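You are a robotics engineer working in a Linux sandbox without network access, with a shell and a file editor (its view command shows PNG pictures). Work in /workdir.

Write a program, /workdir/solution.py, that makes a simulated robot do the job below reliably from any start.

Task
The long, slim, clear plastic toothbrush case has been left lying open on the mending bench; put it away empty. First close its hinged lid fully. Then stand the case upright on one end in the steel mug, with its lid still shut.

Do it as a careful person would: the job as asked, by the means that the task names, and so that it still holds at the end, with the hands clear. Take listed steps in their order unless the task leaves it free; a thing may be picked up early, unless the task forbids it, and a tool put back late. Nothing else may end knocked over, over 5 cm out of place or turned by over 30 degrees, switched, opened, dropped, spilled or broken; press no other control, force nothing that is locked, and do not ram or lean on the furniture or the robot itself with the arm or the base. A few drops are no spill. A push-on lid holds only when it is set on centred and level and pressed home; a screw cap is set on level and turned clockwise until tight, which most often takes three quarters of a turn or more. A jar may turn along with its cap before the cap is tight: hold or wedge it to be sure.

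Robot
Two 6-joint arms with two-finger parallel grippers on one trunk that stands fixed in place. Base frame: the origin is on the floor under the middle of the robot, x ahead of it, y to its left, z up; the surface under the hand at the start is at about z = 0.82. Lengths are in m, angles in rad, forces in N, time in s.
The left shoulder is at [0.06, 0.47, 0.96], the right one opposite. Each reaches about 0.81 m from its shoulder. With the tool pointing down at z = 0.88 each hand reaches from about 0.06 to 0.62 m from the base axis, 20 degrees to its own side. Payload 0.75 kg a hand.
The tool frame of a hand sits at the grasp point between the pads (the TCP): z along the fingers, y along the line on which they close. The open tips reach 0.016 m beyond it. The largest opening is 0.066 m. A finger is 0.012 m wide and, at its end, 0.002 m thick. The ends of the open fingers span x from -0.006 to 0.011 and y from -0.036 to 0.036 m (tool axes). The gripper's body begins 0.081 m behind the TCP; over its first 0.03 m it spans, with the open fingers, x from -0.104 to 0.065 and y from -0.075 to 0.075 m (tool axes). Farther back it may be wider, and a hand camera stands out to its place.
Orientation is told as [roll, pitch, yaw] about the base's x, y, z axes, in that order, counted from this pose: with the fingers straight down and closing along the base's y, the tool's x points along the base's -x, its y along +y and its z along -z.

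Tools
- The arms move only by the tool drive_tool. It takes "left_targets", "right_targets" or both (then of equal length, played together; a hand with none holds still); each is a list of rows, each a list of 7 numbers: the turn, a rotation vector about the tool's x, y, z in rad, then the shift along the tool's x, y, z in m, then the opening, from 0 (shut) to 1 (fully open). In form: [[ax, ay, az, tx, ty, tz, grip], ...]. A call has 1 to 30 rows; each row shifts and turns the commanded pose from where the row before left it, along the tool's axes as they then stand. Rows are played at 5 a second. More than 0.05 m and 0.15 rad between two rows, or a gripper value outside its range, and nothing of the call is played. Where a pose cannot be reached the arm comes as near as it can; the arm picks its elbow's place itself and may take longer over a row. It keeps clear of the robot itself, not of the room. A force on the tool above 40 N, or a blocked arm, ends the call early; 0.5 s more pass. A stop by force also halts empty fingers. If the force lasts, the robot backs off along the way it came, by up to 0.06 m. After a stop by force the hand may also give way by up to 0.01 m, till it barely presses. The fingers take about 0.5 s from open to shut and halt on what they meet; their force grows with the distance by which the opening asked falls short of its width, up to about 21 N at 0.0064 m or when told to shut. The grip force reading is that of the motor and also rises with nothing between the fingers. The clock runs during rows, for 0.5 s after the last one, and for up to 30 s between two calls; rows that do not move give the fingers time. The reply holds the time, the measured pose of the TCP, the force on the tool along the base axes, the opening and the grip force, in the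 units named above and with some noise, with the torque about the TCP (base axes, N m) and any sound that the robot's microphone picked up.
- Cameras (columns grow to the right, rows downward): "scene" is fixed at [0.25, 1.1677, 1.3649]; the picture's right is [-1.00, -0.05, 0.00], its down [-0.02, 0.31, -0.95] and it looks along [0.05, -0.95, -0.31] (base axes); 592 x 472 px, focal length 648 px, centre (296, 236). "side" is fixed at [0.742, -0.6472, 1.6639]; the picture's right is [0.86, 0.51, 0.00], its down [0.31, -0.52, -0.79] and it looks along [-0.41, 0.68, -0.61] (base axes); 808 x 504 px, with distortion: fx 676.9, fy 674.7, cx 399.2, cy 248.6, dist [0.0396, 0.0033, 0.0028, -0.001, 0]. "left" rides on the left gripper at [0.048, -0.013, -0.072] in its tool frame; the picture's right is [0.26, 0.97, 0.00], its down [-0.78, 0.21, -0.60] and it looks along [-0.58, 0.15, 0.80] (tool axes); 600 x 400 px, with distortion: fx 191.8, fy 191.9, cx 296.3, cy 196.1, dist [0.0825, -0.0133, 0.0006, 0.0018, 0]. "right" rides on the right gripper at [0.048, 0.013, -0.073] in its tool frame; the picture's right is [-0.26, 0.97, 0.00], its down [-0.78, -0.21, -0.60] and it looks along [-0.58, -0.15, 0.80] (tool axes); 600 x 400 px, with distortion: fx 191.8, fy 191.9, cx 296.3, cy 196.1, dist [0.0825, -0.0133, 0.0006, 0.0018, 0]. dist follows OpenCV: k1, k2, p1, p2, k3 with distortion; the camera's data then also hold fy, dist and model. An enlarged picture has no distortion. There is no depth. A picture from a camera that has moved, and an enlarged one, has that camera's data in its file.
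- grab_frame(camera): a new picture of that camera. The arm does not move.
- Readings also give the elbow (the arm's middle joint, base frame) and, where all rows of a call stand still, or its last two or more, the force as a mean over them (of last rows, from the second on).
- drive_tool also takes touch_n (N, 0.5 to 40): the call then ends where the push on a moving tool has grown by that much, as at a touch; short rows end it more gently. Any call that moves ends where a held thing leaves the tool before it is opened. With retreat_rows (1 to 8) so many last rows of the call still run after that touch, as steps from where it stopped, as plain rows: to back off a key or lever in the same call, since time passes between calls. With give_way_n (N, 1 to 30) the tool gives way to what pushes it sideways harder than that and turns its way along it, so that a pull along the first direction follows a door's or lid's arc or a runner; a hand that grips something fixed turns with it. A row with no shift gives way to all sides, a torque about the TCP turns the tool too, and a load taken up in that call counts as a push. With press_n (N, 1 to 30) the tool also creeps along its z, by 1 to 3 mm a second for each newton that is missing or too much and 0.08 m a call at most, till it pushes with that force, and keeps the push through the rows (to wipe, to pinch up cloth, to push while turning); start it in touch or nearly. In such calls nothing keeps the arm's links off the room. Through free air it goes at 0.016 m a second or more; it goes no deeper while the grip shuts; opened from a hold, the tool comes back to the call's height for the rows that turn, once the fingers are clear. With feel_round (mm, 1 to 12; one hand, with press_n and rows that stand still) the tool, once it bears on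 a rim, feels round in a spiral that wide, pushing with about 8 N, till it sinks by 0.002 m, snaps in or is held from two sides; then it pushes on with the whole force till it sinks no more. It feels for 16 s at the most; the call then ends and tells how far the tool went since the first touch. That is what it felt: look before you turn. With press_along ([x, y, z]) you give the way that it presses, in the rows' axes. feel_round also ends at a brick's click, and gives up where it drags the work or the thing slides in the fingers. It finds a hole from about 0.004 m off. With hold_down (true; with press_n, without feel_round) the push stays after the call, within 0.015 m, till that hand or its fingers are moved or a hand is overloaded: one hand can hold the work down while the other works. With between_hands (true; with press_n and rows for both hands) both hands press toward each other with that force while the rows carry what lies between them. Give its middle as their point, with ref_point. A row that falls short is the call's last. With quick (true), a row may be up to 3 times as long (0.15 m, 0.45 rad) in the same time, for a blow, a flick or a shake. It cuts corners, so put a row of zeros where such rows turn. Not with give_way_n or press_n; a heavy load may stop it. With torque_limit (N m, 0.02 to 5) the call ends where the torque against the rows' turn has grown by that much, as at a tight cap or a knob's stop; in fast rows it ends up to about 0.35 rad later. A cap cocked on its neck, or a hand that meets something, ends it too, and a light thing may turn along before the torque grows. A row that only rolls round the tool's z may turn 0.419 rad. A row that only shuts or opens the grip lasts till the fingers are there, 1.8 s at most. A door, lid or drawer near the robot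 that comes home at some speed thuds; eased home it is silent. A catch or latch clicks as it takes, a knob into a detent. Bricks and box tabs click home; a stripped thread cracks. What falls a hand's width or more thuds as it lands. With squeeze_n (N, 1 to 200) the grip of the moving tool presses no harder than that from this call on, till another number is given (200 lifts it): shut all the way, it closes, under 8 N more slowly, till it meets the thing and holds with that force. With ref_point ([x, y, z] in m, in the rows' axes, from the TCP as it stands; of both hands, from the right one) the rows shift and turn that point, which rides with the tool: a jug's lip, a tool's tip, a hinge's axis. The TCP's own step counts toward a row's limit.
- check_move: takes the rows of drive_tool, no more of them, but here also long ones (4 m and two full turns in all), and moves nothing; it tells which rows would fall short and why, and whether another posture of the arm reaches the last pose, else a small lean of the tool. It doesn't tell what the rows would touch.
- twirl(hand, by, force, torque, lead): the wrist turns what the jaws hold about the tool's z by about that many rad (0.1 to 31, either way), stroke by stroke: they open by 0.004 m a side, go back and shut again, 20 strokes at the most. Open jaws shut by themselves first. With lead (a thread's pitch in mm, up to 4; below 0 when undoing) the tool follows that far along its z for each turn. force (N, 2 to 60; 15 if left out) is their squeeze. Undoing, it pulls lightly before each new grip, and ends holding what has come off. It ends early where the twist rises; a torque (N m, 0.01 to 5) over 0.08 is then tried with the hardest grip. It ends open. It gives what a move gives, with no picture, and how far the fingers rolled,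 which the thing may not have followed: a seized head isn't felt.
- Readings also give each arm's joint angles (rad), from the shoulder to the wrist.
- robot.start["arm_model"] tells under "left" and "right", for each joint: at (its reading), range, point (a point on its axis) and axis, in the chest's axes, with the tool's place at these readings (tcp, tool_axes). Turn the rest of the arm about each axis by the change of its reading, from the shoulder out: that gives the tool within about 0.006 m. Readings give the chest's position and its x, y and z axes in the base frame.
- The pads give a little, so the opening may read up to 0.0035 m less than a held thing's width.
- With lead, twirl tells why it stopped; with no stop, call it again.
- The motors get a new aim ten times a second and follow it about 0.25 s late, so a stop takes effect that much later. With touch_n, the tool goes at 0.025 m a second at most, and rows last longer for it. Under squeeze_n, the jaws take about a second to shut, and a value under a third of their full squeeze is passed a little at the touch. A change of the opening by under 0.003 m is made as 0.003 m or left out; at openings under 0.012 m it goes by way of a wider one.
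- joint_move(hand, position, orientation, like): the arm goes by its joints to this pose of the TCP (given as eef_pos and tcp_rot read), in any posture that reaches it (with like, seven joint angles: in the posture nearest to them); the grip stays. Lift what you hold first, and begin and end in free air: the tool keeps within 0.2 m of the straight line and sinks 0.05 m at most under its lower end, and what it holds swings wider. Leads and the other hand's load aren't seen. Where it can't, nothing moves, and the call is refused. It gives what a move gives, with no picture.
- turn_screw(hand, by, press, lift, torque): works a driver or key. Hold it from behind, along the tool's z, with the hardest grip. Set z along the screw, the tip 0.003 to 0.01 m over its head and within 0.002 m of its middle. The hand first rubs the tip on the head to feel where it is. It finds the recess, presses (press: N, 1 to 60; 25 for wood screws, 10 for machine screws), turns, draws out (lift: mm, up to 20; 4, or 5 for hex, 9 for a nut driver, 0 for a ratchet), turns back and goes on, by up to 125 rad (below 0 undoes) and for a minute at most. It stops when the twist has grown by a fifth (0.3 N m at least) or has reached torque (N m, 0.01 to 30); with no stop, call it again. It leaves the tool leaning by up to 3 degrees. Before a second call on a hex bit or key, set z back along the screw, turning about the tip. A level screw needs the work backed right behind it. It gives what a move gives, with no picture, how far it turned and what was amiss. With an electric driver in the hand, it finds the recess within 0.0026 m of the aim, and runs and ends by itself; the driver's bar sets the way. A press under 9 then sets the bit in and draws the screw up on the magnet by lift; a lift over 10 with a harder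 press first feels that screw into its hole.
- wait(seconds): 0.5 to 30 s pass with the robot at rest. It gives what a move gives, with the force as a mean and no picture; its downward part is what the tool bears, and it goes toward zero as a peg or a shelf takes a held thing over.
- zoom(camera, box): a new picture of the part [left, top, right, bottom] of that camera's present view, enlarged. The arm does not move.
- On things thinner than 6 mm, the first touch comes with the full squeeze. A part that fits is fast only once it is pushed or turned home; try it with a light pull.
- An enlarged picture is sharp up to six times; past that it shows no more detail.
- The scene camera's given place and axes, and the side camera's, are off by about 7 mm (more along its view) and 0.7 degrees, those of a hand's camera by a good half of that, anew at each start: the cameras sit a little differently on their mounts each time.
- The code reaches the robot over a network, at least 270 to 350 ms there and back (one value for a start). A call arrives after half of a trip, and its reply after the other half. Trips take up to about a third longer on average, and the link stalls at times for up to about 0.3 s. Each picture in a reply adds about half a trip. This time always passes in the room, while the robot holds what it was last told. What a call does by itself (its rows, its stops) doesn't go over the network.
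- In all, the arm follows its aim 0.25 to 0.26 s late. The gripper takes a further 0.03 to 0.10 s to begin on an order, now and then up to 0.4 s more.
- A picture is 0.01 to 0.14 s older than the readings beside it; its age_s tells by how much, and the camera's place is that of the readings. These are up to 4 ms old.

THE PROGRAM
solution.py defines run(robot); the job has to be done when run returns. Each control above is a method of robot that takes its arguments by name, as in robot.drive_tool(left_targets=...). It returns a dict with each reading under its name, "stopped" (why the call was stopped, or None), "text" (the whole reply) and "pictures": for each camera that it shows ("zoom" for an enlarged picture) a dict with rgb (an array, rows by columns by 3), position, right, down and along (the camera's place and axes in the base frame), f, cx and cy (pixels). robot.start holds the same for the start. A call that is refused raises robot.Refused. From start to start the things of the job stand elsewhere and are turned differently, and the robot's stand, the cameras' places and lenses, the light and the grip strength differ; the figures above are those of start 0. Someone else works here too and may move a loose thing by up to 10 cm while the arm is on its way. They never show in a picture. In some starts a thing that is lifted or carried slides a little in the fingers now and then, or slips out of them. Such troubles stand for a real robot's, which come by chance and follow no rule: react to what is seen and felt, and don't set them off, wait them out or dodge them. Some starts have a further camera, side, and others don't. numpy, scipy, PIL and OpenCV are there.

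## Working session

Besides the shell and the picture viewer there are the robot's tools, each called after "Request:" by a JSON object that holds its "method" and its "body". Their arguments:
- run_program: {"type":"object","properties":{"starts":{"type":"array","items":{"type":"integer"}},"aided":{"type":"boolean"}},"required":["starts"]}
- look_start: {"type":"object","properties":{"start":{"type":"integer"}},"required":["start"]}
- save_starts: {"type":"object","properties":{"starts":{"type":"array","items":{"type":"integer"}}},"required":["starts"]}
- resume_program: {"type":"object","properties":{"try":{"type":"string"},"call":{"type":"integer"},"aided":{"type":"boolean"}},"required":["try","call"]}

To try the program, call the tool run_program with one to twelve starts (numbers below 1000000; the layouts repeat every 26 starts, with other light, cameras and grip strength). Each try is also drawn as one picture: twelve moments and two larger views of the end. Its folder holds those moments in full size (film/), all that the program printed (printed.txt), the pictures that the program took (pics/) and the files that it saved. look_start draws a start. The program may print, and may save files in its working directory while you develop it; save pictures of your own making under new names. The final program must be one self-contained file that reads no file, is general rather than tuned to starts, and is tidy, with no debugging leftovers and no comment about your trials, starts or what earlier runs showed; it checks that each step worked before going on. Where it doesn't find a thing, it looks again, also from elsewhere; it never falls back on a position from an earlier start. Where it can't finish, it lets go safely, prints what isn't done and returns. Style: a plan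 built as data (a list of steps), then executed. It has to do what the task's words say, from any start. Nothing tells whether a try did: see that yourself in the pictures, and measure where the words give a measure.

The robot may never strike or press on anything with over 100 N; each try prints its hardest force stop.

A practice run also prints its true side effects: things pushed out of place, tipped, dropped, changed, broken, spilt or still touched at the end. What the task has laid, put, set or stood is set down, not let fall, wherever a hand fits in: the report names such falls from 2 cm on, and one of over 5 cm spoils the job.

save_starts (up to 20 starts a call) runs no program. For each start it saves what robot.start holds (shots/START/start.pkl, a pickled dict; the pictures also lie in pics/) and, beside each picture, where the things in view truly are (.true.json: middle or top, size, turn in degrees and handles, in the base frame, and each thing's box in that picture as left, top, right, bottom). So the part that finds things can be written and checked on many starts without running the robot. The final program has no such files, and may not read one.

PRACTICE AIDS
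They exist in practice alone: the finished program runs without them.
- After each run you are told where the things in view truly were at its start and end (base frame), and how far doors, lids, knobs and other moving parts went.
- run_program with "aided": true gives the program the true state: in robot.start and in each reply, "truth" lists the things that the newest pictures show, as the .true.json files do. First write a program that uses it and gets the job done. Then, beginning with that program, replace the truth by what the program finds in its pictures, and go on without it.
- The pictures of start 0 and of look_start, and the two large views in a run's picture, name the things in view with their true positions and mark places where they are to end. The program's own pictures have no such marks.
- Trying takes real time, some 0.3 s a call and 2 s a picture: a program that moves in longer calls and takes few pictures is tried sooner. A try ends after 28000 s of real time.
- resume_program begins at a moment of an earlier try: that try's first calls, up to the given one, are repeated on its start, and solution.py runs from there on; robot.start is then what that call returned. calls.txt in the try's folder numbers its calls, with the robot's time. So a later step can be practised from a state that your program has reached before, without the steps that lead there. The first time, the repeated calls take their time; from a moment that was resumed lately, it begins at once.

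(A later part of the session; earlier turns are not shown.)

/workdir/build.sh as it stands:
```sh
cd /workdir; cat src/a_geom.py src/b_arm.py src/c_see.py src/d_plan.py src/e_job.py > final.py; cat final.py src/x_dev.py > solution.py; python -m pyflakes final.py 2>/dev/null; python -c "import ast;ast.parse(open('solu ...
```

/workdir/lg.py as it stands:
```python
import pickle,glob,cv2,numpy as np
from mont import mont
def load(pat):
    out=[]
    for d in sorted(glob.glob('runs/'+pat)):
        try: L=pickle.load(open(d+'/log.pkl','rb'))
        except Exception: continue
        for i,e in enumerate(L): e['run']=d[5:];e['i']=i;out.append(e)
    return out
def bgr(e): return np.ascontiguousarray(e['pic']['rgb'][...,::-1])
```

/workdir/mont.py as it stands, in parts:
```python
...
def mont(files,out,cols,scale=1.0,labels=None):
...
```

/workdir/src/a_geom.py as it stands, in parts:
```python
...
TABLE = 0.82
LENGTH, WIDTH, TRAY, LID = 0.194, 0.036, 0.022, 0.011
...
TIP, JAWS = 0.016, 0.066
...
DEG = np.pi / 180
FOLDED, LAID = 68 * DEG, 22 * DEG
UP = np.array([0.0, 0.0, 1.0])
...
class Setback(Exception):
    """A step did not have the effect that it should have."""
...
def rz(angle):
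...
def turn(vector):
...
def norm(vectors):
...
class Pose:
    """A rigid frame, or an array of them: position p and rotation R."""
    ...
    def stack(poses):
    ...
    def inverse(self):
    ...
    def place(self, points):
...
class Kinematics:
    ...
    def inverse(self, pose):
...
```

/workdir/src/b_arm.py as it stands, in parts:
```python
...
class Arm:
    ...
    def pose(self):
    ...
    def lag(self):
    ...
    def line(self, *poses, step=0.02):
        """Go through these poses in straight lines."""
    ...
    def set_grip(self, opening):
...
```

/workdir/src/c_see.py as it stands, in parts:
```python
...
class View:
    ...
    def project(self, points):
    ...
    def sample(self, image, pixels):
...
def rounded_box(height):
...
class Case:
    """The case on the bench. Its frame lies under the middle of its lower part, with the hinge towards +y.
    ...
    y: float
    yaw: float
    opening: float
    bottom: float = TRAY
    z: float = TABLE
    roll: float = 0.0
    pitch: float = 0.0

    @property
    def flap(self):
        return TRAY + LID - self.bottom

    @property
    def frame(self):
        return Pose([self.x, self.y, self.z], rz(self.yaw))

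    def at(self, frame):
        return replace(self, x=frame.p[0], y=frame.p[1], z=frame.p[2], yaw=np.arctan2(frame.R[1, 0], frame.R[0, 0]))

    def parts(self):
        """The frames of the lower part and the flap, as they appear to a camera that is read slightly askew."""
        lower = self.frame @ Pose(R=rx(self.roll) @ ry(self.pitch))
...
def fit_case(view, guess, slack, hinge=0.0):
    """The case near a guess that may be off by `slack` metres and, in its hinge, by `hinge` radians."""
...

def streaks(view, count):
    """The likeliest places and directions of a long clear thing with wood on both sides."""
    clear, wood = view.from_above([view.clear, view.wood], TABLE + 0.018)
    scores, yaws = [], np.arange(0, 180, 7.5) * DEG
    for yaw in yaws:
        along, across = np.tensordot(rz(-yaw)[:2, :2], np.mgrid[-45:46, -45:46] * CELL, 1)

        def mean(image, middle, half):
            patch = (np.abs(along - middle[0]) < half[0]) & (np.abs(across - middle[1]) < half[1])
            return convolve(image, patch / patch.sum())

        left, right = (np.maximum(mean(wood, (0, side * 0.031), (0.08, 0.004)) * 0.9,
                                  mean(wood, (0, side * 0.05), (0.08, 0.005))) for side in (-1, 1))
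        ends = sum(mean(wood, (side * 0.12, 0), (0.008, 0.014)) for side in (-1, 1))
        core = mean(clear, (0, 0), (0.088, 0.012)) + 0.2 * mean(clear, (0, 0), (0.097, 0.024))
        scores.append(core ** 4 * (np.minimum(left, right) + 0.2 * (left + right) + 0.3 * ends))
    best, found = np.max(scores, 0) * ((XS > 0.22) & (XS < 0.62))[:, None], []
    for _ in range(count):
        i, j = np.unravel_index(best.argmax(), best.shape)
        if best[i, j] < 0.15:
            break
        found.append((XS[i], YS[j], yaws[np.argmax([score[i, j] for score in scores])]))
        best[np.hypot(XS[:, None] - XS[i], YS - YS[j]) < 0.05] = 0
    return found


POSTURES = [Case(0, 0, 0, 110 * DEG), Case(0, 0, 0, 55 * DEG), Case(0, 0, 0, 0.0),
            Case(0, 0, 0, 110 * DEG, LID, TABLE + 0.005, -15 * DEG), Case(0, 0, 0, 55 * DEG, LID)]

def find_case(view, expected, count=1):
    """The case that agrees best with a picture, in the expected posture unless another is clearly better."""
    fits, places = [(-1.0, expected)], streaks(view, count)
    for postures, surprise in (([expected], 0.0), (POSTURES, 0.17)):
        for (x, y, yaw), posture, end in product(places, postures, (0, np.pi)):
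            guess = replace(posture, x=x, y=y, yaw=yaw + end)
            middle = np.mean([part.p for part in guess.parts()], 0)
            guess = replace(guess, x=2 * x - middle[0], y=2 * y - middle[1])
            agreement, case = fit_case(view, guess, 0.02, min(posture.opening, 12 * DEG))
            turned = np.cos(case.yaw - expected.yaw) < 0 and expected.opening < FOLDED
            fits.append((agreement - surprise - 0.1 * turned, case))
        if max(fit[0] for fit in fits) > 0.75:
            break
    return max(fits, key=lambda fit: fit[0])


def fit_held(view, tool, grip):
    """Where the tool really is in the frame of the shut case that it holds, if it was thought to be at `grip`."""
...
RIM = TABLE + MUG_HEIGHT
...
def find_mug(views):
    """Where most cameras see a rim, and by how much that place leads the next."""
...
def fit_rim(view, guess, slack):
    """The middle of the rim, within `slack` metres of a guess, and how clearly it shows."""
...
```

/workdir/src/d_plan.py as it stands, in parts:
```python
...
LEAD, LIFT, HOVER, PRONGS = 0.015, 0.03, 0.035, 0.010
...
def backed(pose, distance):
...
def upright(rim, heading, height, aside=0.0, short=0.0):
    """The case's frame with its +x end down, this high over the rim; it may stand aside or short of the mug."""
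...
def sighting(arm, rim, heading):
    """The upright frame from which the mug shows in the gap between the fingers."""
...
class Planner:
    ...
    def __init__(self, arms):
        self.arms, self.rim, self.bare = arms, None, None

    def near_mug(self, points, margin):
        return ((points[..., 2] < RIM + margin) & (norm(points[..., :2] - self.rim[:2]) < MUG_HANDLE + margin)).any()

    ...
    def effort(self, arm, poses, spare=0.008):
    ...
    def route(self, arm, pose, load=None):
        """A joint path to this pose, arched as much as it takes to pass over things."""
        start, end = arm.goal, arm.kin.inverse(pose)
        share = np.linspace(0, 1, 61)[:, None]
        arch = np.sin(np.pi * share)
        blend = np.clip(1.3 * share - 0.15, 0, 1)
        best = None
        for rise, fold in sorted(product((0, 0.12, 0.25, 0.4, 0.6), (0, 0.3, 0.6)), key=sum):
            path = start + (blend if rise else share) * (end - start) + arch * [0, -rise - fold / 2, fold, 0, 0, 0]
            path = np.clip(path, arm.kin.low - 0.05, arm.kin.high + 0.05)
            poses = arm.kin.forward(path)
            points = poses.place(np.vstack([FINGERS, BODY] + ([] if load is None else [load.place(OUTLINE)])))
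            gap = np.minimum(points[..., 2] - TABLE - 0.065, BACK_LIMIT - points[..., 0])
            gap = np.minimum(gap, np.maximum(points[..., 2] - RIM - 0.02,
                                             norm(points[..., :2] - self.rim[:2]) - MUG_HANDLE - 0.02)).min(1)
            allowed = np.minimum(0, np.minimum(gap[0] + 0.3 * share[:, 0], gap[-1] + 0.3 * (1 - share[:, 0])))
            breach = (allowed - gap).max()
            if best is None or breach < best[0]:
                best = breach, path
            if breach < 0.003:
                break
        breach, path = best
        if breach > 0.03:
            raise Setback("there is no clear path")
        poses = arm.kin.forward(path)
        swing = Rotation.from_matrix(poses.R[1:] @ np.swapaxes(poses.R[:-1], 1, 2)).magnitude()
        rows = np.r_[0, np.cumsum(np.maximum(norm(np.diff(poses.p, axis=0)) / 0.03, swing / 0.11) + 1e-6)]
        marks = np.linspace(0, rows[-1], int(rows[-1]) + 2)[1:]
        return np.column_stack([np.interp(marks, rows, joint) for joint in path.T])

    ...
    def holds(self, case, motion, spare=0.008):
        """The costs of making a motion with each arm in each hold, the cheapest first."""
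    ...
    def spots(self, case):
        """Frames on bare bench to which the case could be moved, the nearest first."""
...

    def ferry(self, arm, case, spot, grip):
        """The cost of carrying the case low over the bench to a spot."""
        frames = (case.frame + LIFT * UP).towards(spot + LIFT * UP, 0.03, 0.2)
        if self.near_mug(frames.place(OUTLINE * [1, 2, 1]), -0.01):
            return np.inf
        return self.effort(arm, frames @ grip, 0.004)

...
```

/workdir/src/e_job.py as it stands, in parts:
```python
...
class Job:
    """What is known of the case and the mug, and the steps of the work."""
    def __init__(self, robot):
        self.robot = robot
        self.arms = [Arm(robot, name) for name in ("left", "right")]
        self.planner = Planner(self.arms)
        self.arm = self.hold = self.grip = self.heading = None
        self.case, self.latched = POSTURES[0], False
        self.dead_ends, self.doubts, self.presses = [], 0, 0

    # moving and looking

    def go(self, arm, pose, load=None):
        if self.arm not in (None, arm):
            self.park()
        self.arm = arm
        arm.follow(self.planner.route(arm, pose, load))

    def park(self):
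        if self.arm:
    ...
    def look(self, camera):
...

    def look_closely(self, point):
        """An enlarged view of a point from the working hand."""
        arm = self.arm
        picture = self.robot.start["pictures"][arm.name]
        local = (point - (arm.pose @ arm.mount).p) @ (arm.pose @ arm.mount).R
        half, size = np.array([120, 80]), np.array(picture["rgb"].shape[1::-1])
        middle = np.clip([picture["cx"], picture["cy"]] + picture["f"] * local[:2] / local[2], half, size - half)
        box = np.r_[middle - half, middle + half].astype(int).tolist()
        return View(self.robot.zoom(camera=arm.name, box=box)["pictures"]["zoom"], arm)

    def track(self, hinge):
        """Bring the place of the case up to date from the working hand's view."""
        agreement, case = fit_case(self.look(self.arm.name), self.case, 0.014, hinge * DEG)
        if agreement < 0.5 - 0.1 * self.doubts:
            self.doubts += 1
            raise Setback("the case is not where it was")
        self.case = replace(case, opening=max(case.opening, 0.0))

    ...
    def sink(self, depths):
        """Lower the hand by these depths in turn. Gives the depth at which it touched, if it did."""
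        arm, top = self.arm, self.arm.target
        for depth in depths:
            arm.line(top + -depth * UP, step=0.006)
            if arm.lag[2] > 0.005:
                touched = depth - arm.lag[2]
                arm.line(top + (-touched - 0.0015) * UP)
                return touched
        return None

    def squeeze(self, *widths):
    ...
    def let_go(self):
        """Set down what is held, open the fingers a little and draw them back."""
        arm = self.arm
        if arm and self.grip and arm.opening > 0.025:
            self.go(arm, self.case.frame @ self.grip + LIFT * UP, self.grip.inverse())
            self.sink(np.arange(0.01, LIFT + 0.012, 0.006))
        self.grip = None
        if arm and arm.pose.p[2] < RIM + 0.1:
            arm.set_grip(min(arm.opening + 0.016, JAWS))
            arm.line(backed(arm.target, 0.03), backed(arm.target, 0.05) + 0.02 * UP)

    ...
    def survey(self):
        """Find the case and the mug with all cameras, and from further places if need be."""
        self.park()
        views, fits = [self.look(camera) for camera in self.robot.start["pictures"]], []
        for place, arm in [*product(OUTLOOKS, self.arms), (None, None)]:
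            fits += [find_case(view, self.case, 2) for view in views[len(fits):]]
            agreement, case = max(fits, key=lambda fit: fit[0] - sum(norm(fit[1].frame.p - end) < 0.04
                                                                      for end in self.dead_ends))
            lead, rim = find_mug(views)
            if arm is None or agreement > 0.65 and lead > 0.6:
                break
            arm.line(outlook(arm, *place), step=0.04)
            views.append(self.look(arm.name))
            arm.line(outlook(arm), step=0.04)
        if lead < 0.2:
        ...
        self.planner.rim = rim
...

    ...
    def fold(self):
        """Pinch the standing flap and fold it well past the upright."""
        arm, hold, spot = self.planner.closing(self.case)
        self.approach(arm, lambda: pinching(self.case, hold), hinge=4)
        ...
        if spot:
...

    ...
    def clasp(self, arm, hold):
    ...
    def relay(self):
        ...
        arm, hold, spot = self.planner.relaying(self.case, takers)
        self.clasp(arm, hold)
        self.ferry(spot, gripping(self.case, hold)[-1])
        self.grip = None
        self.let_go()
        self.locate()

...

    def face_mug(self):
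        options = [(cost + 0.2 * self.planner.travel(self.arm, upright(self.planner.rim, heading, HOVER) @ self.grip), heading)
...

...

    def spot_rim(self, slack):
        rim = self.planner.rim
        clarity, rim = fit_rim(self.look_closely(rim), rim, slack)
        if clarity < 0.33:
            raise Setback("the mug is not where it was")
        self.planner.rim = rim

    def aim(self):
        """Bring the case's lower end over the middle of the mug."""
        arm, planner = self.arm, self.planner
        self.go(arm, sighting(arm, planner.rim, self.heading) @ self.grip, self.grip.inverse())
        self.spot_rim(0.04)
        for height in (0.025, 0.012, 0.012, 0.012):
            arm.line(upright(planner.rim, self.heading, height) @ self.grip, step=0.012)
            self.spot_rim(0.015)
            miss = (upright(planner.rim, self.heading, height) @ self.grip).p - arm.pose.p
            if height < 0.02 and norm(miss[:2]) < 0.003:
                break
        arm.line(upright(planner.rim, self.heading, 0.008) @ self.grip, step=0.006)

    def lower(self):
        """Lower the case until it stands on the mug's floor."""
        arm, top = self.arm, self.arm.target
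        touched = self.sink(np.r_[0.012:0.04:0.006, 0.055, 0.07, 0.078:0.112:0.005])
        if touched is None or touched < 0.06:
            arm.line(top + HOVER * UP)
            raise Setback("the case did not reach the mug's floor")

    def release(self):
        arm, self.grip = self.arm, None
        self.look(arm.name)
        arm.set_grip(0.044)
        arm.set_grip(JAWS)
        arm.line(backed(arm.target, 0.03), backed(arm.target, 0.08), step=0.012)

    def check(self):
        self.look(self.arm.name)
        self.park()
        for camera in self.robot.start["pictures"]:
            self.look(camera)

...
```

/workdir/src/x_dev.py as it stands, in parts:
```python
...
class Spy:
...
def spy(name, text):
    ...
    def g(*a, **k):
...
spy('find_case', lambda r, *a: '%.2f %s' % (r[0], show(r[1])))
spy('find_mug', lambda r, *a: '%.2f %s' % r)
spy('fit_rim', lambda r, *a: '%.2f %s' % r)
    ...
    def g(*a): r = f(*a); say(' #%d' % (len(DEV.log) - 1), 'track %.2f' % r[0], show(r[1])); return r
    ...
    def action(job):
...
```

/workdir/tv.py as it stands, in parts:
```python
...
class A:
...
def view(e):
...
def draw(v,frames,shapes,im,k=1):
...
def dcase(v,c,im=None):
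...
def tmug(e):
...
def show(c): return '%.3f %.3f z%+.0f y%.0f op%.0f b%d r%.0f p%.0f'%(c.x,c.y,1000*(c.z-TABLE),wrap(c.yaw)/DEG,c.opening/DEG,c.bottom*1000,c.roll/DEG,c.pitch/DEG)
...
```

View /workdir/runs/012_start0/film.png

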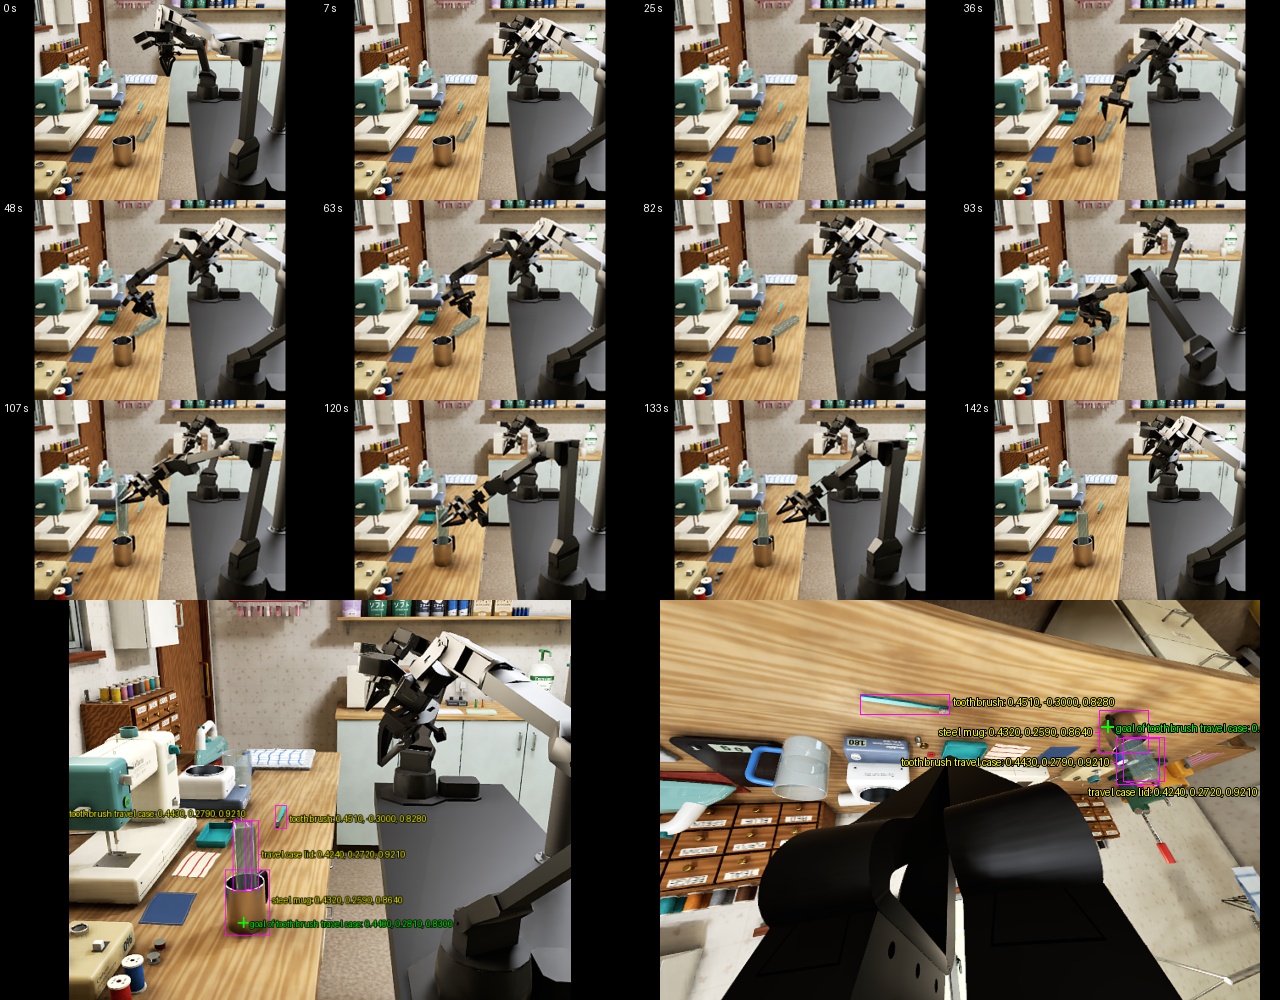

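```bash
cd /workdir; for s in 2 9 12; do sed -n '/ERECT/,/CHECK/p' runs/012_start$s/trace.txt | cut -c1-150 | awk 'NR<13 || NR>22'; done; cat > t2.py <<'E'
from tv import *
ims=[];lab=[]
for e in load(sys.argv[1]):
    if not e['zoom']: continue
    v=view(e); g=Pose(*e['grip']); tool=A(e).pose; im=v.im.copy(); im[~v.seen]=im[~v.seen]*0.8+[0,0,50]
    if e['tag']=='erect':
        a,g2=fit_held(v,tool,g); draw(v,[tool@g2.inverse()],[rounded_box(.033)],im)
    else:
        a,r=fit_rim(v,e['rim'],0.04)
        for p in v.project(r+0.034*rz(np.arange(0,360,10)*DEG)[:,:,0]): cv2.circle(im,tuple(map(int,p)),1,(0,255,0),-1)
        for p in v.project((tool@g.inverse()).place(rounded_box(.033))): cv2.circle(im,tuple(map(int,np.clip(p,-1e4,1e4))),2,(255,0,255),-1)
    ims.append(im[:,100:500]); lab.append('%s %d %s %.2f'%(e['run'][4:],e['i'],e['tag'],a))
mont(ims[:20],'v/a.png',5,0.8,lab)
E
python t2.py '012_*'
```

```text
ERECT
   91.8 r 33 [425 109 1079] lag [-0 1 5] F [-5 -12 2] w 0.0352 | [434 118 1052] y-32.0 t89 lid -0.0 mug [362 192] 
 #20 fit_held 0.95 end moved [7 -2 3] 0.1s
AIM
   93.8 r 3 [383 165 1080] lag [-1 -0 0] F [-7 -26 -3] w 0.0352 | [393 175 1054] y-67.0 t91 lid 0.0 mug [362 192] 
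 #21 fit_rim 0.69 [0.368 0.189 0.896] 0.1s
   95.8 r 3 [360 179 1059] lag [-0 -1 0] F [2 4 4] w 0.0352 | [369 189 1032] y-65.0 t91 lid 0.0 mug [362 192] 
 #22 fit_rim 0.64 [0.367 0.189 0.9  ] 0.1s
   97.3 r 1 [358 180 1047] lag [-1 -0 -2] F [1 6 5] w 0.0352 | [367 190 1021] y-64.0 t91 lid -0.0 mug [362 192] 
 #23 fit_rim 0.64 [0.368 0.189 0.9  ] 0.1s
   98.8 r 1 [357 180 1044] lag [-3 1 -1] F [1 6 6] w 0.0352 | [367 190 1018] y-66.0 t91 lid -0.0 mug [362 192] 
LOWER
   112.2 r 1 [359 180 952] lag [-0 -0 -1] F [0 2 5] w 0.0352 | [369 189 924] y-64.0 t91 lid -0.0 mug [362 191] 
   113.2 r 1 [360 180 949] lag [-0 -0 2] F [0 4 6] w 0.0352 | [369 189 922] y-68.0 t91 lid 0.0 mug [362 191] 
   114.1 r 1 [360 180 949] lag [0 0 7] F [1 4 6] w 0.0352 | [369 190 922] y-73.0 t91 lid 0.0 mug [362 191] 
   115.1 r 1 [360 180 949] lag [-0 0 1] F [-1 -4 -4] w 0.0352 | [369 190 922] y-68.0 t91 lid -0.0 mug [362 191] 
RELEASE
   116.8 r 1 [360 180 949] lag [-0 0 2] F [-1 -2 -4] w 0.044 | [369 193 921] y-47.0 t90 lid 0.0 mug [362 191] 
   118.0 r 1 [359 180 950] lag [-0 0 3] F [-2 -2 -2] w 0.066 | [368 194 921] y-47.0 t90 lid 0.0 mug [362 191] 
   120.6 r 8 [304 127 967] lag [-1 -1 -7] F [5 18 -6] w 0.066 | [367 195 921] y57.0 t90 lid 0.0 mug [362 191] 
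CHECK
ERECT
   103.0 r 36 [360 50 1078] lag [-1 2 5] F [-4 -5 2] w 0.0349 | [364 63 1043] y42.0 t91 lid 0.0 mug [501 150] 
 #22 fit_held 0.96 end moved [9 2 -2] 0.1s
AIM
   106.0 r 6 [511 118 1083] lag [-1 -1 1] F [-9 -16 1] w 0.0349 | [516 130 1052] y-2.0 t91 lid 0.0 mug [501 150] 
 #23 fit_rim 0.61 [0.506 0.144 0.904] 0.1s
   108.0 r 3 [496 142 1069] lag [-1 -0 1] F [-10 -23 -1] w 0.0349 | [501 154 1037] y-4.0 t91 lid 0.0 mug [501 150] 
 #24 fit_rim 0.58 [0.506 0.143 0.904] 0.1s
   109.9 r 2 [495 142 1052] lag [-1 1 -3] F [9 22 -2] w 0.0349 | [500 154 1020] y-38.0 t90 lid 0.0 mug [501 150] 
 #25 fit_rim 0.62 [0.507 0.143 0.904] 0.1s
   111.6 r 1 [496 141 1049] lag [-1 0 -2] F [1 4 4] w 0.0349 | [501 153 1017] y-14.0 t91 lid 0.0 mug [501 150] 
LOWER
   125.7 r 1 [497 142 957] lag [-1 1 -1] F [0 2 5] w 0.0349 | [501 154 923] y-59.0 t90 lid -0.0 mug [501 150] 
   126.8 r 1 [497 141 956] lag [-0 1 3] F [-5 -8 7] w 0.0349 | [501 154 921] y-67.0 t90 lid -0.0 mug [501 150] 
   127.8 r 1 [497 141 956] lag [-0 1 8] F [-1 -3 8] w 0.0349 | [502 154 921] y-31.0 t90 lid 0.1 mug [501 150] 
   129.1 r 1 [499 142 959] lag [1 1 5] F [-0 3 -3] w 0.0349 | [503 155 925] y-43.0 t90 lid -0.0 mug [501 150] 
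RELEASE
   131.1 r 1 [499 142 959] lag [1 1 5] F [-1 -1 -3] w 0.0439 | [504 154 921] y126.0 t90 lid 0.0 mug [501 150] 
   132.4 r 1 [499 142 961] lag [2 2 7] F [3 4 -4] w 0.0659 | [504 154 921] y-33.0 t90 lid 0.0 mug [501 150] 
   134.9 r 8 [432 97 962] lag [0 0 -8] F [10 18 -6] w 0.0659 | [504 154 921] y-33.0 t90 lid 0.0 mug [501 150] 
CHECK
ERECT
   93.1 l 28 [386 418 1075] lag [-1 1 -2] F [1 -1 5] w 0.0347 | [383 401 1029] y-34.0 t87 lid -0.0 mug [424 259] 
 #18 fit_held 0.80 end moved [10 6 -1] 0.1s
AIM
   95.8 l 6 [449 260 1086] lag [0 -0 -1] F [-12 3 -4] w 0.0347 | [447 243 1039] y-65.0 t87 lid -0.0 mug [424 259] 
 #19 fit_rim 0.62 [0.429 0.258 0.916] 0.1s
   97.7 l 2 [432 265 1081] lag [1 0 -4] F [14 -1 1] w 0.0347 | [430 248 1034] y-61.0 t87 lid -0.0 mug [424 259] 
 #20 fit_rim 0.63 [0.429 0.259 0.916] 0.1s
   99.5 l 2 [431 267 1070] lag [-1 1 -2] F [1 0 6] w 0.0347 | [429 250 1024] y-63.0 t87 lid -0.0 mug [424 259] 
 #21 fit_rim 0.67 [0.429 0.259 0.916] 0.1s
   101.1 l 1 [431 267 1066] lag [-0 1 -2] F [2 -0 6] w 0.0347 | [429 250 1020] y-63.0 t87 lid -0.0 mug [424 259] 
LOWER
   114.6 l 1 [431 267 974] lag [-1 1 -1] F [1 -0 5] w 0.0347 | [427 249 929] y-59.0 t88 lid -0.0 mug [424 259] 
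   115.7 l 1 [431 267 968] lag [-1 1 -2] F [3 2 6] w 0.0347 | [427 249 923] y-58.0 t88 lid -0.0 mug [424 259] 
   116.7 l 1 [432 267 966] lag [0 1 1] F [1 0 8] w 0.0347 | [428 248 922] y-58.0 t88 lid -0.0 mug [424 259] 
   117.8 l 1 [433 266 966] lag [1 1 6] F [1 2 13] w 0.0347 | [429 247 921] y-60.0 t89 lid -0.0 mug [424 259] 
   118.8 l 1 [433 266 966] lag [1 0 2] F [0 -1 -6] w 0.0347 | [429 247 921] y-62.0 t88 lid -0.0 mug [424 259] 
RELEASE
   120.5 l 1 [432 266 966] lag [1 1 1] F [4 0 -5] w 0.0439 | [428 250 921] y-83.0 t90 lid -0.0 mug [424 259] 
   121.7 l 1 [433 266 966] lag [1 0 2] F [3 0 -5] w 0.0657 | [428 250 921] y-135.0 t90 lid 0.0 mug [424 259] 
   124.1 l 8 [420 336 1003] lag [-0 1 -2] F [0 -1 -9] w 0.0657 | [428 250 921] y-135.0 t90 lid 0.0 mug [424 259] 
CHECK
```

View /workdir/v/a.png

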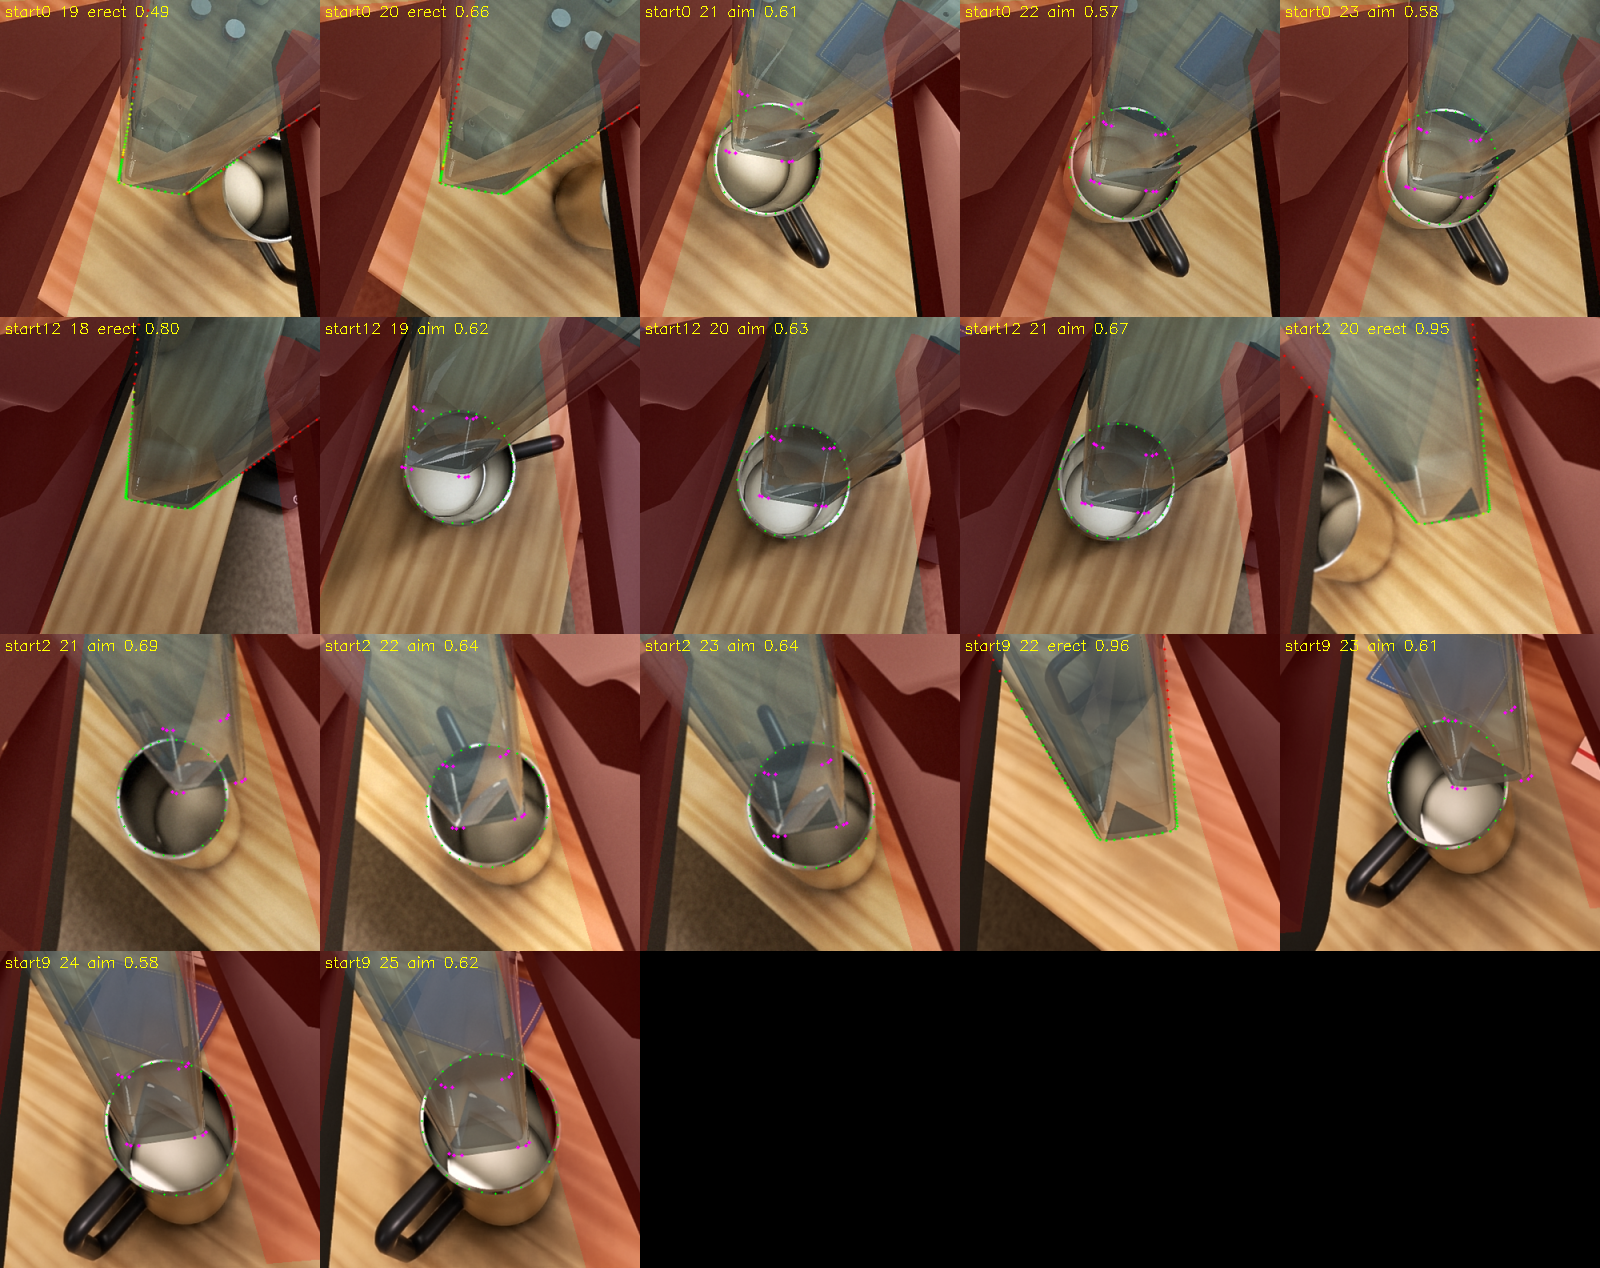

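```bash
cd /workdir; cat > t3.py <<'E'
from tv import *
ims=[];lab=[]
for e in load(sys.argv[1]):
    if e['tag'] not in('release','check') or e['cam']=='side': continue
    v=view(e); im=v.im.copy(); im[~v.seen]=im[~v.seen]*0.8+[0,0,50]
    a,r=fit_rim(v,e['rim'],0.03)
    if e['cam']!='scene' and norm(v.camera.p[:2]-r[:2])>0.5: continue
    for p in v.project(r+0.034*rz(np.arange(0,360,15)*DEG)[:,:,0]): cv2.circle(im,tuple(map(int,p)),1,(0,255,0),-1)
    c=np.clip(v.project(r+0.03*UP),150,np.array(im.shape[1::-1])-150).astype(int)
    ims.append(im[c[1]-150:c[1]+150,c[0]-150:c[0]+150]); lab.append('%s %s %.2f %s'%(e['run'][9:],e['tag'],a,np.round(1000*(r-e['rim']))))
mont(ims[:20],'v/a.png',5,1,lab)
E
python t3.py '012_*'; cat > t4.py <<'E'
from tv import *
ims=[];lab=[]
for e in load(sys.argv[1]):
    if e['tag'] not in sys.argv[2].split(','): continue
    v=view(e); a,c=fit_case(v,Case(**e['case']),0.014,4*DEG*(e['case']['opening']>0))
    if a>float(sys.argv[3]): continue
    ims.append(dcase(v,c)[:290,120:480]); lab.append('%s %d %s %.2f '%(e['run'][9:],e['i'],e['tag'],a)+show(c)[12:])
mont(ims[:16],'v/b.png',4,1,lab)
E
python t4.py '012_*' fold,sweep,press,take,relay 0.75
```

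```text
(no output)
```

View /workdir/v/a.png

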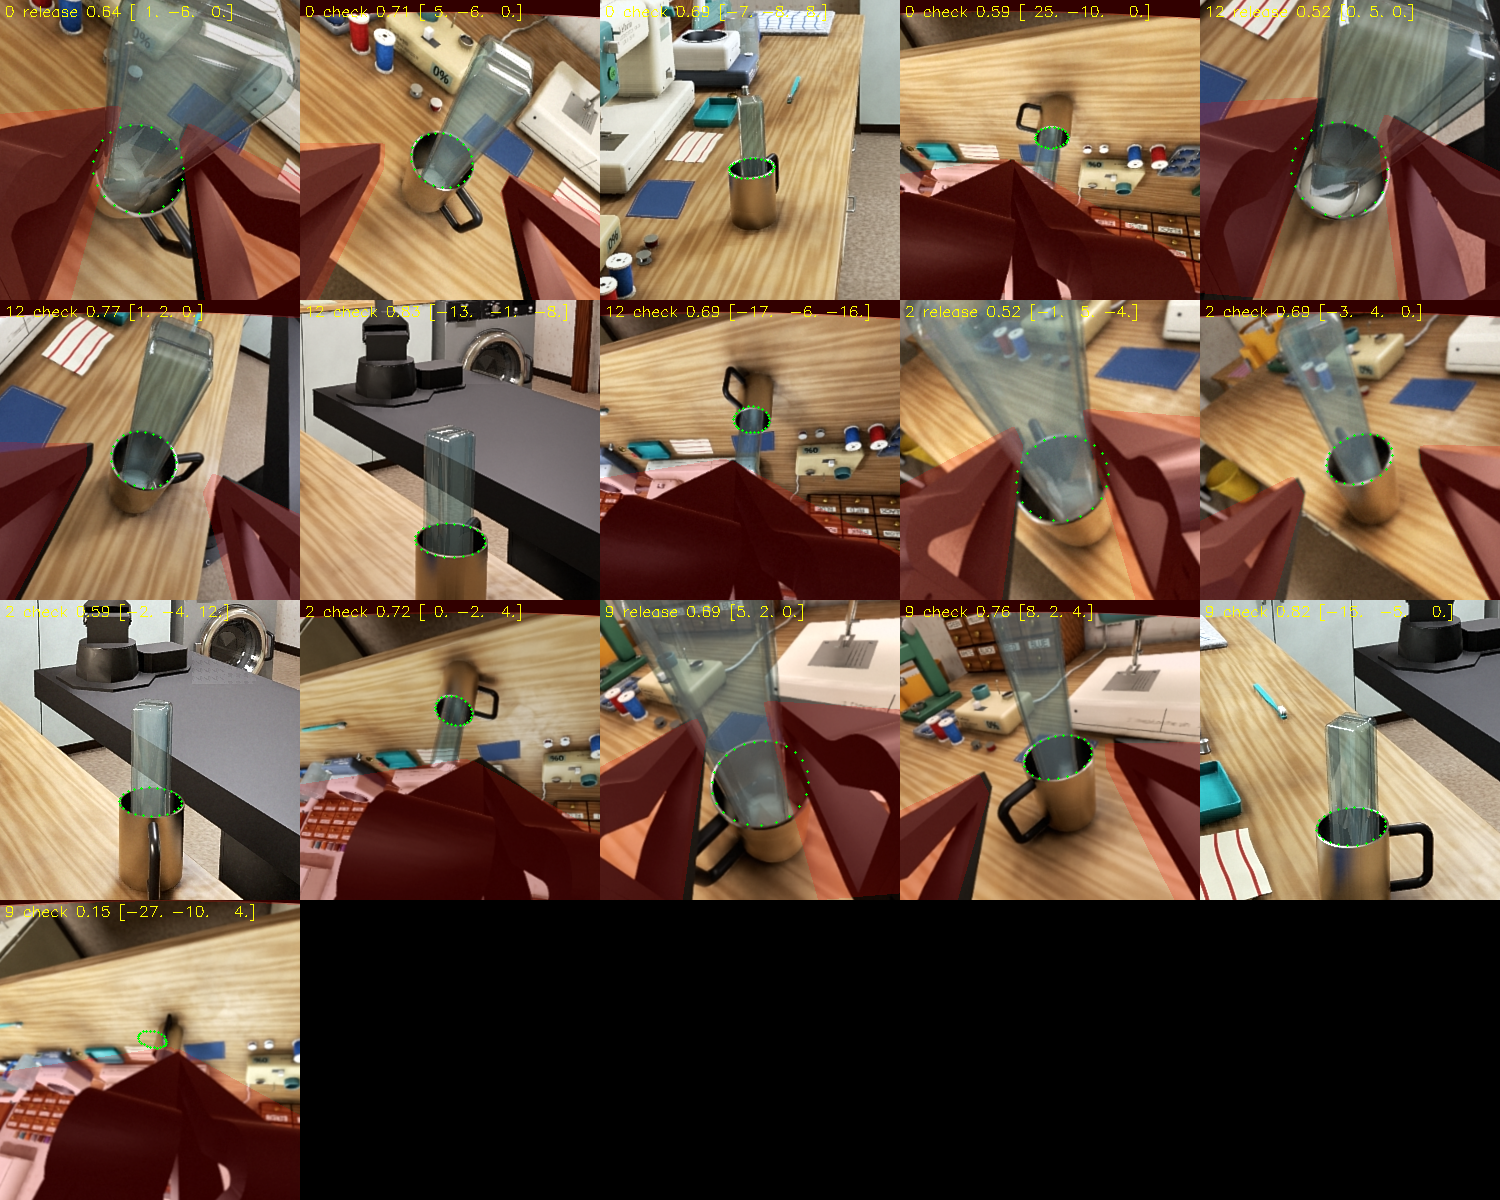

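View /workdir/v/b.png

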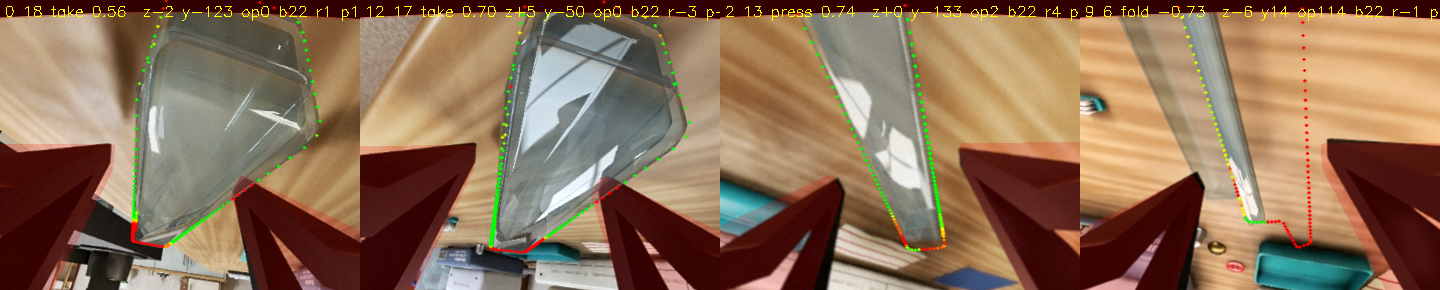

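```bash
cd /workdir; python - <<'E'
s=open('src/e_job.py').read()
def rep(a,b):
    global s
    assert a in s,a
    s=s.replace(a,b)
rep('''            if arm.lag[2] > 0.005:
                touched = depth - arm.lag[2]
                arm.line(top + (-touched - 0.0015) * UP)
                return touched
        return None
''','''            if arm.lag[2] > 0.005:
                return True
        return False
''')
rep('Gives the depth at which it touched, if it did.','Tells whether it touched, and stops there.')
rep('''    def look_closely(''','''    def look_round(self):
        return [self.look(camera) for camera in self.robot.start["pictures"]]

    def look_closely(''')
rep('views, fits = [self.look(camera) for camera in self.robot.start["pictures"]], []','views, fits = self.look_round(), []')
rep('agreement < 0.5 - 0.1 * self.doubts','agreement < 0.45 - 0.08 * self.doubts')
rep('''        if arm and self.grip and arm.opening > 0.025:
            self.go(arm, self.case.frame @ self.grip + LIFT * UP, self.grip.inverse())
            self.sink(np.arange(0.01, LIFT + 0.012, 0.006))
''','''        if self.holding:
            spot = self.planner.shelf(arm, self.case, self.grip)
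            self.go(arm, spot @ self.grip + LIFT * UP, self.grip.inverse())
            self.case = self.case.at(spot)
            self.sink(np.arange(0.01, LIFT + 0.012, 0.005))
''')
rep('''    # moving and looking
''','''    @property
    def holding(self):
        return self.grip is not None and self.arm.opening > 0.025

    # moving and looking
''')
rep('''    def face_mug(self):''','''    def recheck_mug(self):
        """See whether the mug has been moved meanwhile."""
        self.misses += 1
        if self.misses > 3:
            raise Setback("the case will not go in, held as it is")
        lead, rim = find_mug(self.look_round())
        if lead > 0.4:
            self.planner.rim = rim

    def face_mug(self):''')
rep('self.dead_ends, self.doubts, self.presses = [], 0, 0','self.dead_ends, self.doubts, self.presses, self.misses = [], 0, 0, 0')
rep('''        self.clasp(arm, hold)
        arm.line(arm.target + 0.04 * UP, step=0.012)
''','''        self.clasp(arm, hold)
        self.misses = 0
        arm.line(arm.target + 0.04 * UP, step=0.012)
''')
a=s.index('    def spot_rim')
s=s[:a]+'''    def spot_rim(self, slack):
        clarity, rim = fit_rim(self.look_closely(self.planner.rim), self.planner.rim, slack)
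        if clarity < 0.36:
            self.draw_out()
            raise Setback("the mug is not where it was")
        self.planner.rim = rim

    def draw_out(self):
        """Raise the case straight up, until its lower end is well over the rim."""
        end = (self.arm.target @ self.grip.inverse() @ Pose([LENGTH / 2, 0, 0])).p
        self.arm.line(self.arm.target + max(0.0, RIM + HOVER - end[2]) * UP, step=0.012)

    def aim(self):
        """Bring the case's lower end over the middle of the mug."""
        arm, planner = self.arm, self.planner
        self.go(arm, sighting(arm, planner.rim, self.heading) @ self.grip, self.grip.inverse())
        self.spot_rim(0.04)
        for height in (0.025, 0.012, 0.012, 0.012):
            arm.line(upright(planner.rim, self.heading, height) @ self.grip, step=0.012)
            self.spot_rim(0.015)
            miss = (upright(planner.rim, self.heading, height) @ self.grip).p - arm.pose.p
            if height < 0.02 and norm(miss[:2]) < 0.003:
                break

    def lower(self):
        """Lower the case to the mug's floor. How the rim seems to drift on the way tells the true vertical."""
        arm, planner = self.arm, self.planner
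        high, first = arm.pose.p[2], planner.rim
        arm.line(upright(first, self.heading, 0.008) @ self.grip, step=0.006)
        if not self.sink([0.012, 0.018, 0.024, 0.03, 0.038, 0.05, 0.066]):
            self.spot_rim(0.015)
            askew = np.clip(np.cross(UP, planner.rim - first) / (high - arm.pose.p[2]), -0.09, 0.09)
            arm.line(Pose(planner.rim, turn(askew)) @ upright(np.zeros(3), self.heading, -0.064) @ self.grip, step=0.006)
            if self.sink(np.arange(0.008, 0.05, 0.005)):
                return
        self.draw_out()
        raise Setback("the case did not reach the mug's floor")

    def release(self):
        arm, self.grip = self.arm, None
        self.planner.crest = TABLE + LENGTH + 0.01
        arm.set_grip(0.042)
        arm.set_grip(JAWS)
        arm.line(backed(arm.target, 0.03), backed(arm.target, 0.08), step=0.012)

    def check(self):
        """With the hands clear, see that the case rises from the mug and that it lies nowhere else."""
        views = [self.look(self.arm.name)] if self.arm else []
        self.park()
        views += self.look_round()
        if not rises_from_mug(views, self.planner.rim) or any(lies_apart(view, self.planner.rim) for view in views):
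            self.planner.crest = RIM
            raise Setback("the case is not in the mug")


Step = namedtuple("Step", "name action purpose resume resume_holding due", defaults=[None, lambda job: True])
PLAN = [
    Step("unfold", Job.unfold_arms, "clear the cameras' view", "unfold"),
    Step("survey", Job.survey, "find the case and the mug", "survey"),
    Step("locate", Job.locate, "look the case over", "survey"),
    Step("fold", Job.fold, "fold the lid forward", "locate", due=lambda job: job.case.opening > FOLDED),
    Step("sweep", Job.sweep, "lay the lid down", "locate", due=lambda job: job.case.opening > LAID),
    Step("press", Job.press, "press the lid home", "locate", due=lambda job: not job.latched),
    Step("relay", Job.relay, "bring the case within reach of the mug", "locate"),
    Step("take", Job.take, "take the case", "locate"),
    Step("recheck", Job.recheck_mug, "see where the mug is now", "survey"),
    Step("erect", Job.erect, "turn the case upright", "check"),
    Step("aim", Job.aim, "bring the case over the mug", "check", "recheck"),
    Step("lower", Job.lower, "lower the case into the mug", "check", "recheck"),
    Step("release", Job.release, "let go of the case", "check"),
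    Step("check", Job.check, "see that the case stands in the mug", "survey"),
]
MAX_SETBACKS = 14


def run(robot):
    job, names = Job(robot), [step.name for step in PLAN]
    index = setbacks = 0
    while index < len(PLAN):
        step = PLAN[index]
        try:
            if step.due(job):
                step.action(job)
            index += 1
        except (Setback, robot.Refused) as setback:
            print(f"{step.name}: {setback}")
            setbacks += 1
            if job.holding and step.resume_holding and setbacks < MAX_SETBACKS:
                index = names.index(step.resume_holding)
                continue
            with suppress(Setback, robot.Refused):
                job.let_go()
            if setbacks == MAX_SETBACKS:
                print("Not done: " + "; ".join(step.purpose for step in PLAN[index:]) + ".")
                return
            index = names.index(step.resume)
    print("Done: the case is shut and stands in the mug.")
'''
open('src/e_job.py','w').write(s)

s=open('src/d_plan.py').read()
rep('self.arms, self.rim, self.bare = arms, None, None','self.arms, self.rim, self.crest, self.bare = arms, None, RIM, None')
rep('points[..., 2] < RIM + margin','points[..., 2] < self.crest + margin')
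rep('points[..., 2] - RIM - 0.02','points[..., 2] - self.crest - 0.02')
rep('''    def ferry(self''','''    def shelf(self, arm, case, grip):
        """The nearest spot on which the arm can lay the case that it holds."""
        for _, spot in self.spots(case):
            if np.isfinite(self.effort(arm, Pose.stack([spot @ grip, spot @ grip + LIFT * UP]), 0.002)):
                return spot
        raise Setback("there is nowhere to lay the case")

    def ferry(self''')
open('src/d_plan.py','w').write(s)

s=open('src/c_see.py').read()
s+='''

def rises_from_mug(views, rim):
    """Whether no camera sees bare wood where the case would stand out of the mug, upright or leaning."""
    leans = np.vstack([UP, UP + 0.25 * rz(np.arange(0, 360, 45) * DEG)[:, :, 0]])
    columns = leans[:, None] * np.linspace(0.02, 0.09, 8)[:, None] + 0.05 * (leans[:, None] - UP)
    wood = []
    for view in views:
        clarity, seen = fit_rim(view, rim, 0.04)
        if clarity > 0.45:
            wood.append(view.sample(view.bare, view.project(seen + columns)).mean(1))
    return bool(wood) and np.max(wood, 0).min() < 0.3


def lies_apart(view, rim):
    """Whether the shut case shows on the bench, other than in line with the mug."""
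    agreement, case = find_case(view, POSTURES[2], postures=[])
    sight = np.linspace(view.camera.p, case.frame.p, 100)
    return agreement > 0.7 and norm(sight[:, :2] - rim[:2]).min() > 0.05
'''
rep('def find_case(view, expected, count=1):','def find_case(view, expected, postures=POSTURES):')
rep('streaks(view, count)\n    for postures, surprise in (([expected], 0.0), (POSTURES, 0.17)):\n        for (x, y, yaw), posture, end in product(places, postures, (0, np.pi)):',
    'streaks(view, 2)\n    for tried, surprise in (([expected], 0.0), (postures, 0.17)):\n        for (x, y, yaw), posture, end in product(places, tried, (0, np.pi)):')
open('src/c_see.py','w').write(s)
s=open('src/e_job.py').read()
s=s.replace('self.case, 2)','self.case)')
open('src/e_job.py','w').write(s)
s=open('src/x_dev.py').read()
rep("spy('find_mug'","spy('rises_from_mug', lambda r, *a: r)\nspy('find_mug'")
open('src/x_dev.py','w').write(s)
E
sh build.sh; cat > t5.py <<'E'
from tv import *
from collections import defaultdict
G=defaultdict(list)
for e in load(sys.argv[1]):
    if e['tag'] in('survey','check'): G[e['run'],e['tag']].append(e)
for (run,tag),E in G.items():
    V=[view(e) for e in E]; rim=np.r_[tmug(E[0]),RIM] if 'steel mug' in E[0]['T'] else E[-1]['rim']
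    print(run,tag,rises_from_mug(V,rim),[int(lies_apart(v,rim)) for v in V],['%.2f'%find_case(v,POSTURES[2],[])[0] for v in V])
E
python t5.py '012_*'
```

```text
012_start0 survey False [1, 1, 0, 0] ['0.88', '0.88', '0.10', '0.37']
012_start0 check True [0, 0, 0, 0, 0] ['0.09', '0.50', '0.05', '0.08', '0.71']
012_start12 survey True [0, 1, 0, 0] ['0.09', '0.75', '0.24', '0.09']
012_start12 check True [0, 0, 0, 0, 0] ['0.30', '0.18', '0.05', '0.24', '-0.35']
012_start2 survey False [0, 0, 0, 0] ['0.08', '0.53', '-0.04', '0.36']
012_start2 check True [0, 0, 0, 0, 0] ['0.39', '0.47', '0.45', '0.37', '0.11']
012_start9 survey False [0, 0, 1, 1] ['0.63', '0.41', '0.76', '0.86']
012_start9 check True [0, 0, 0, 0, 0] ['0.54', '0.42', '0.56', '0.16', '0.43']
```

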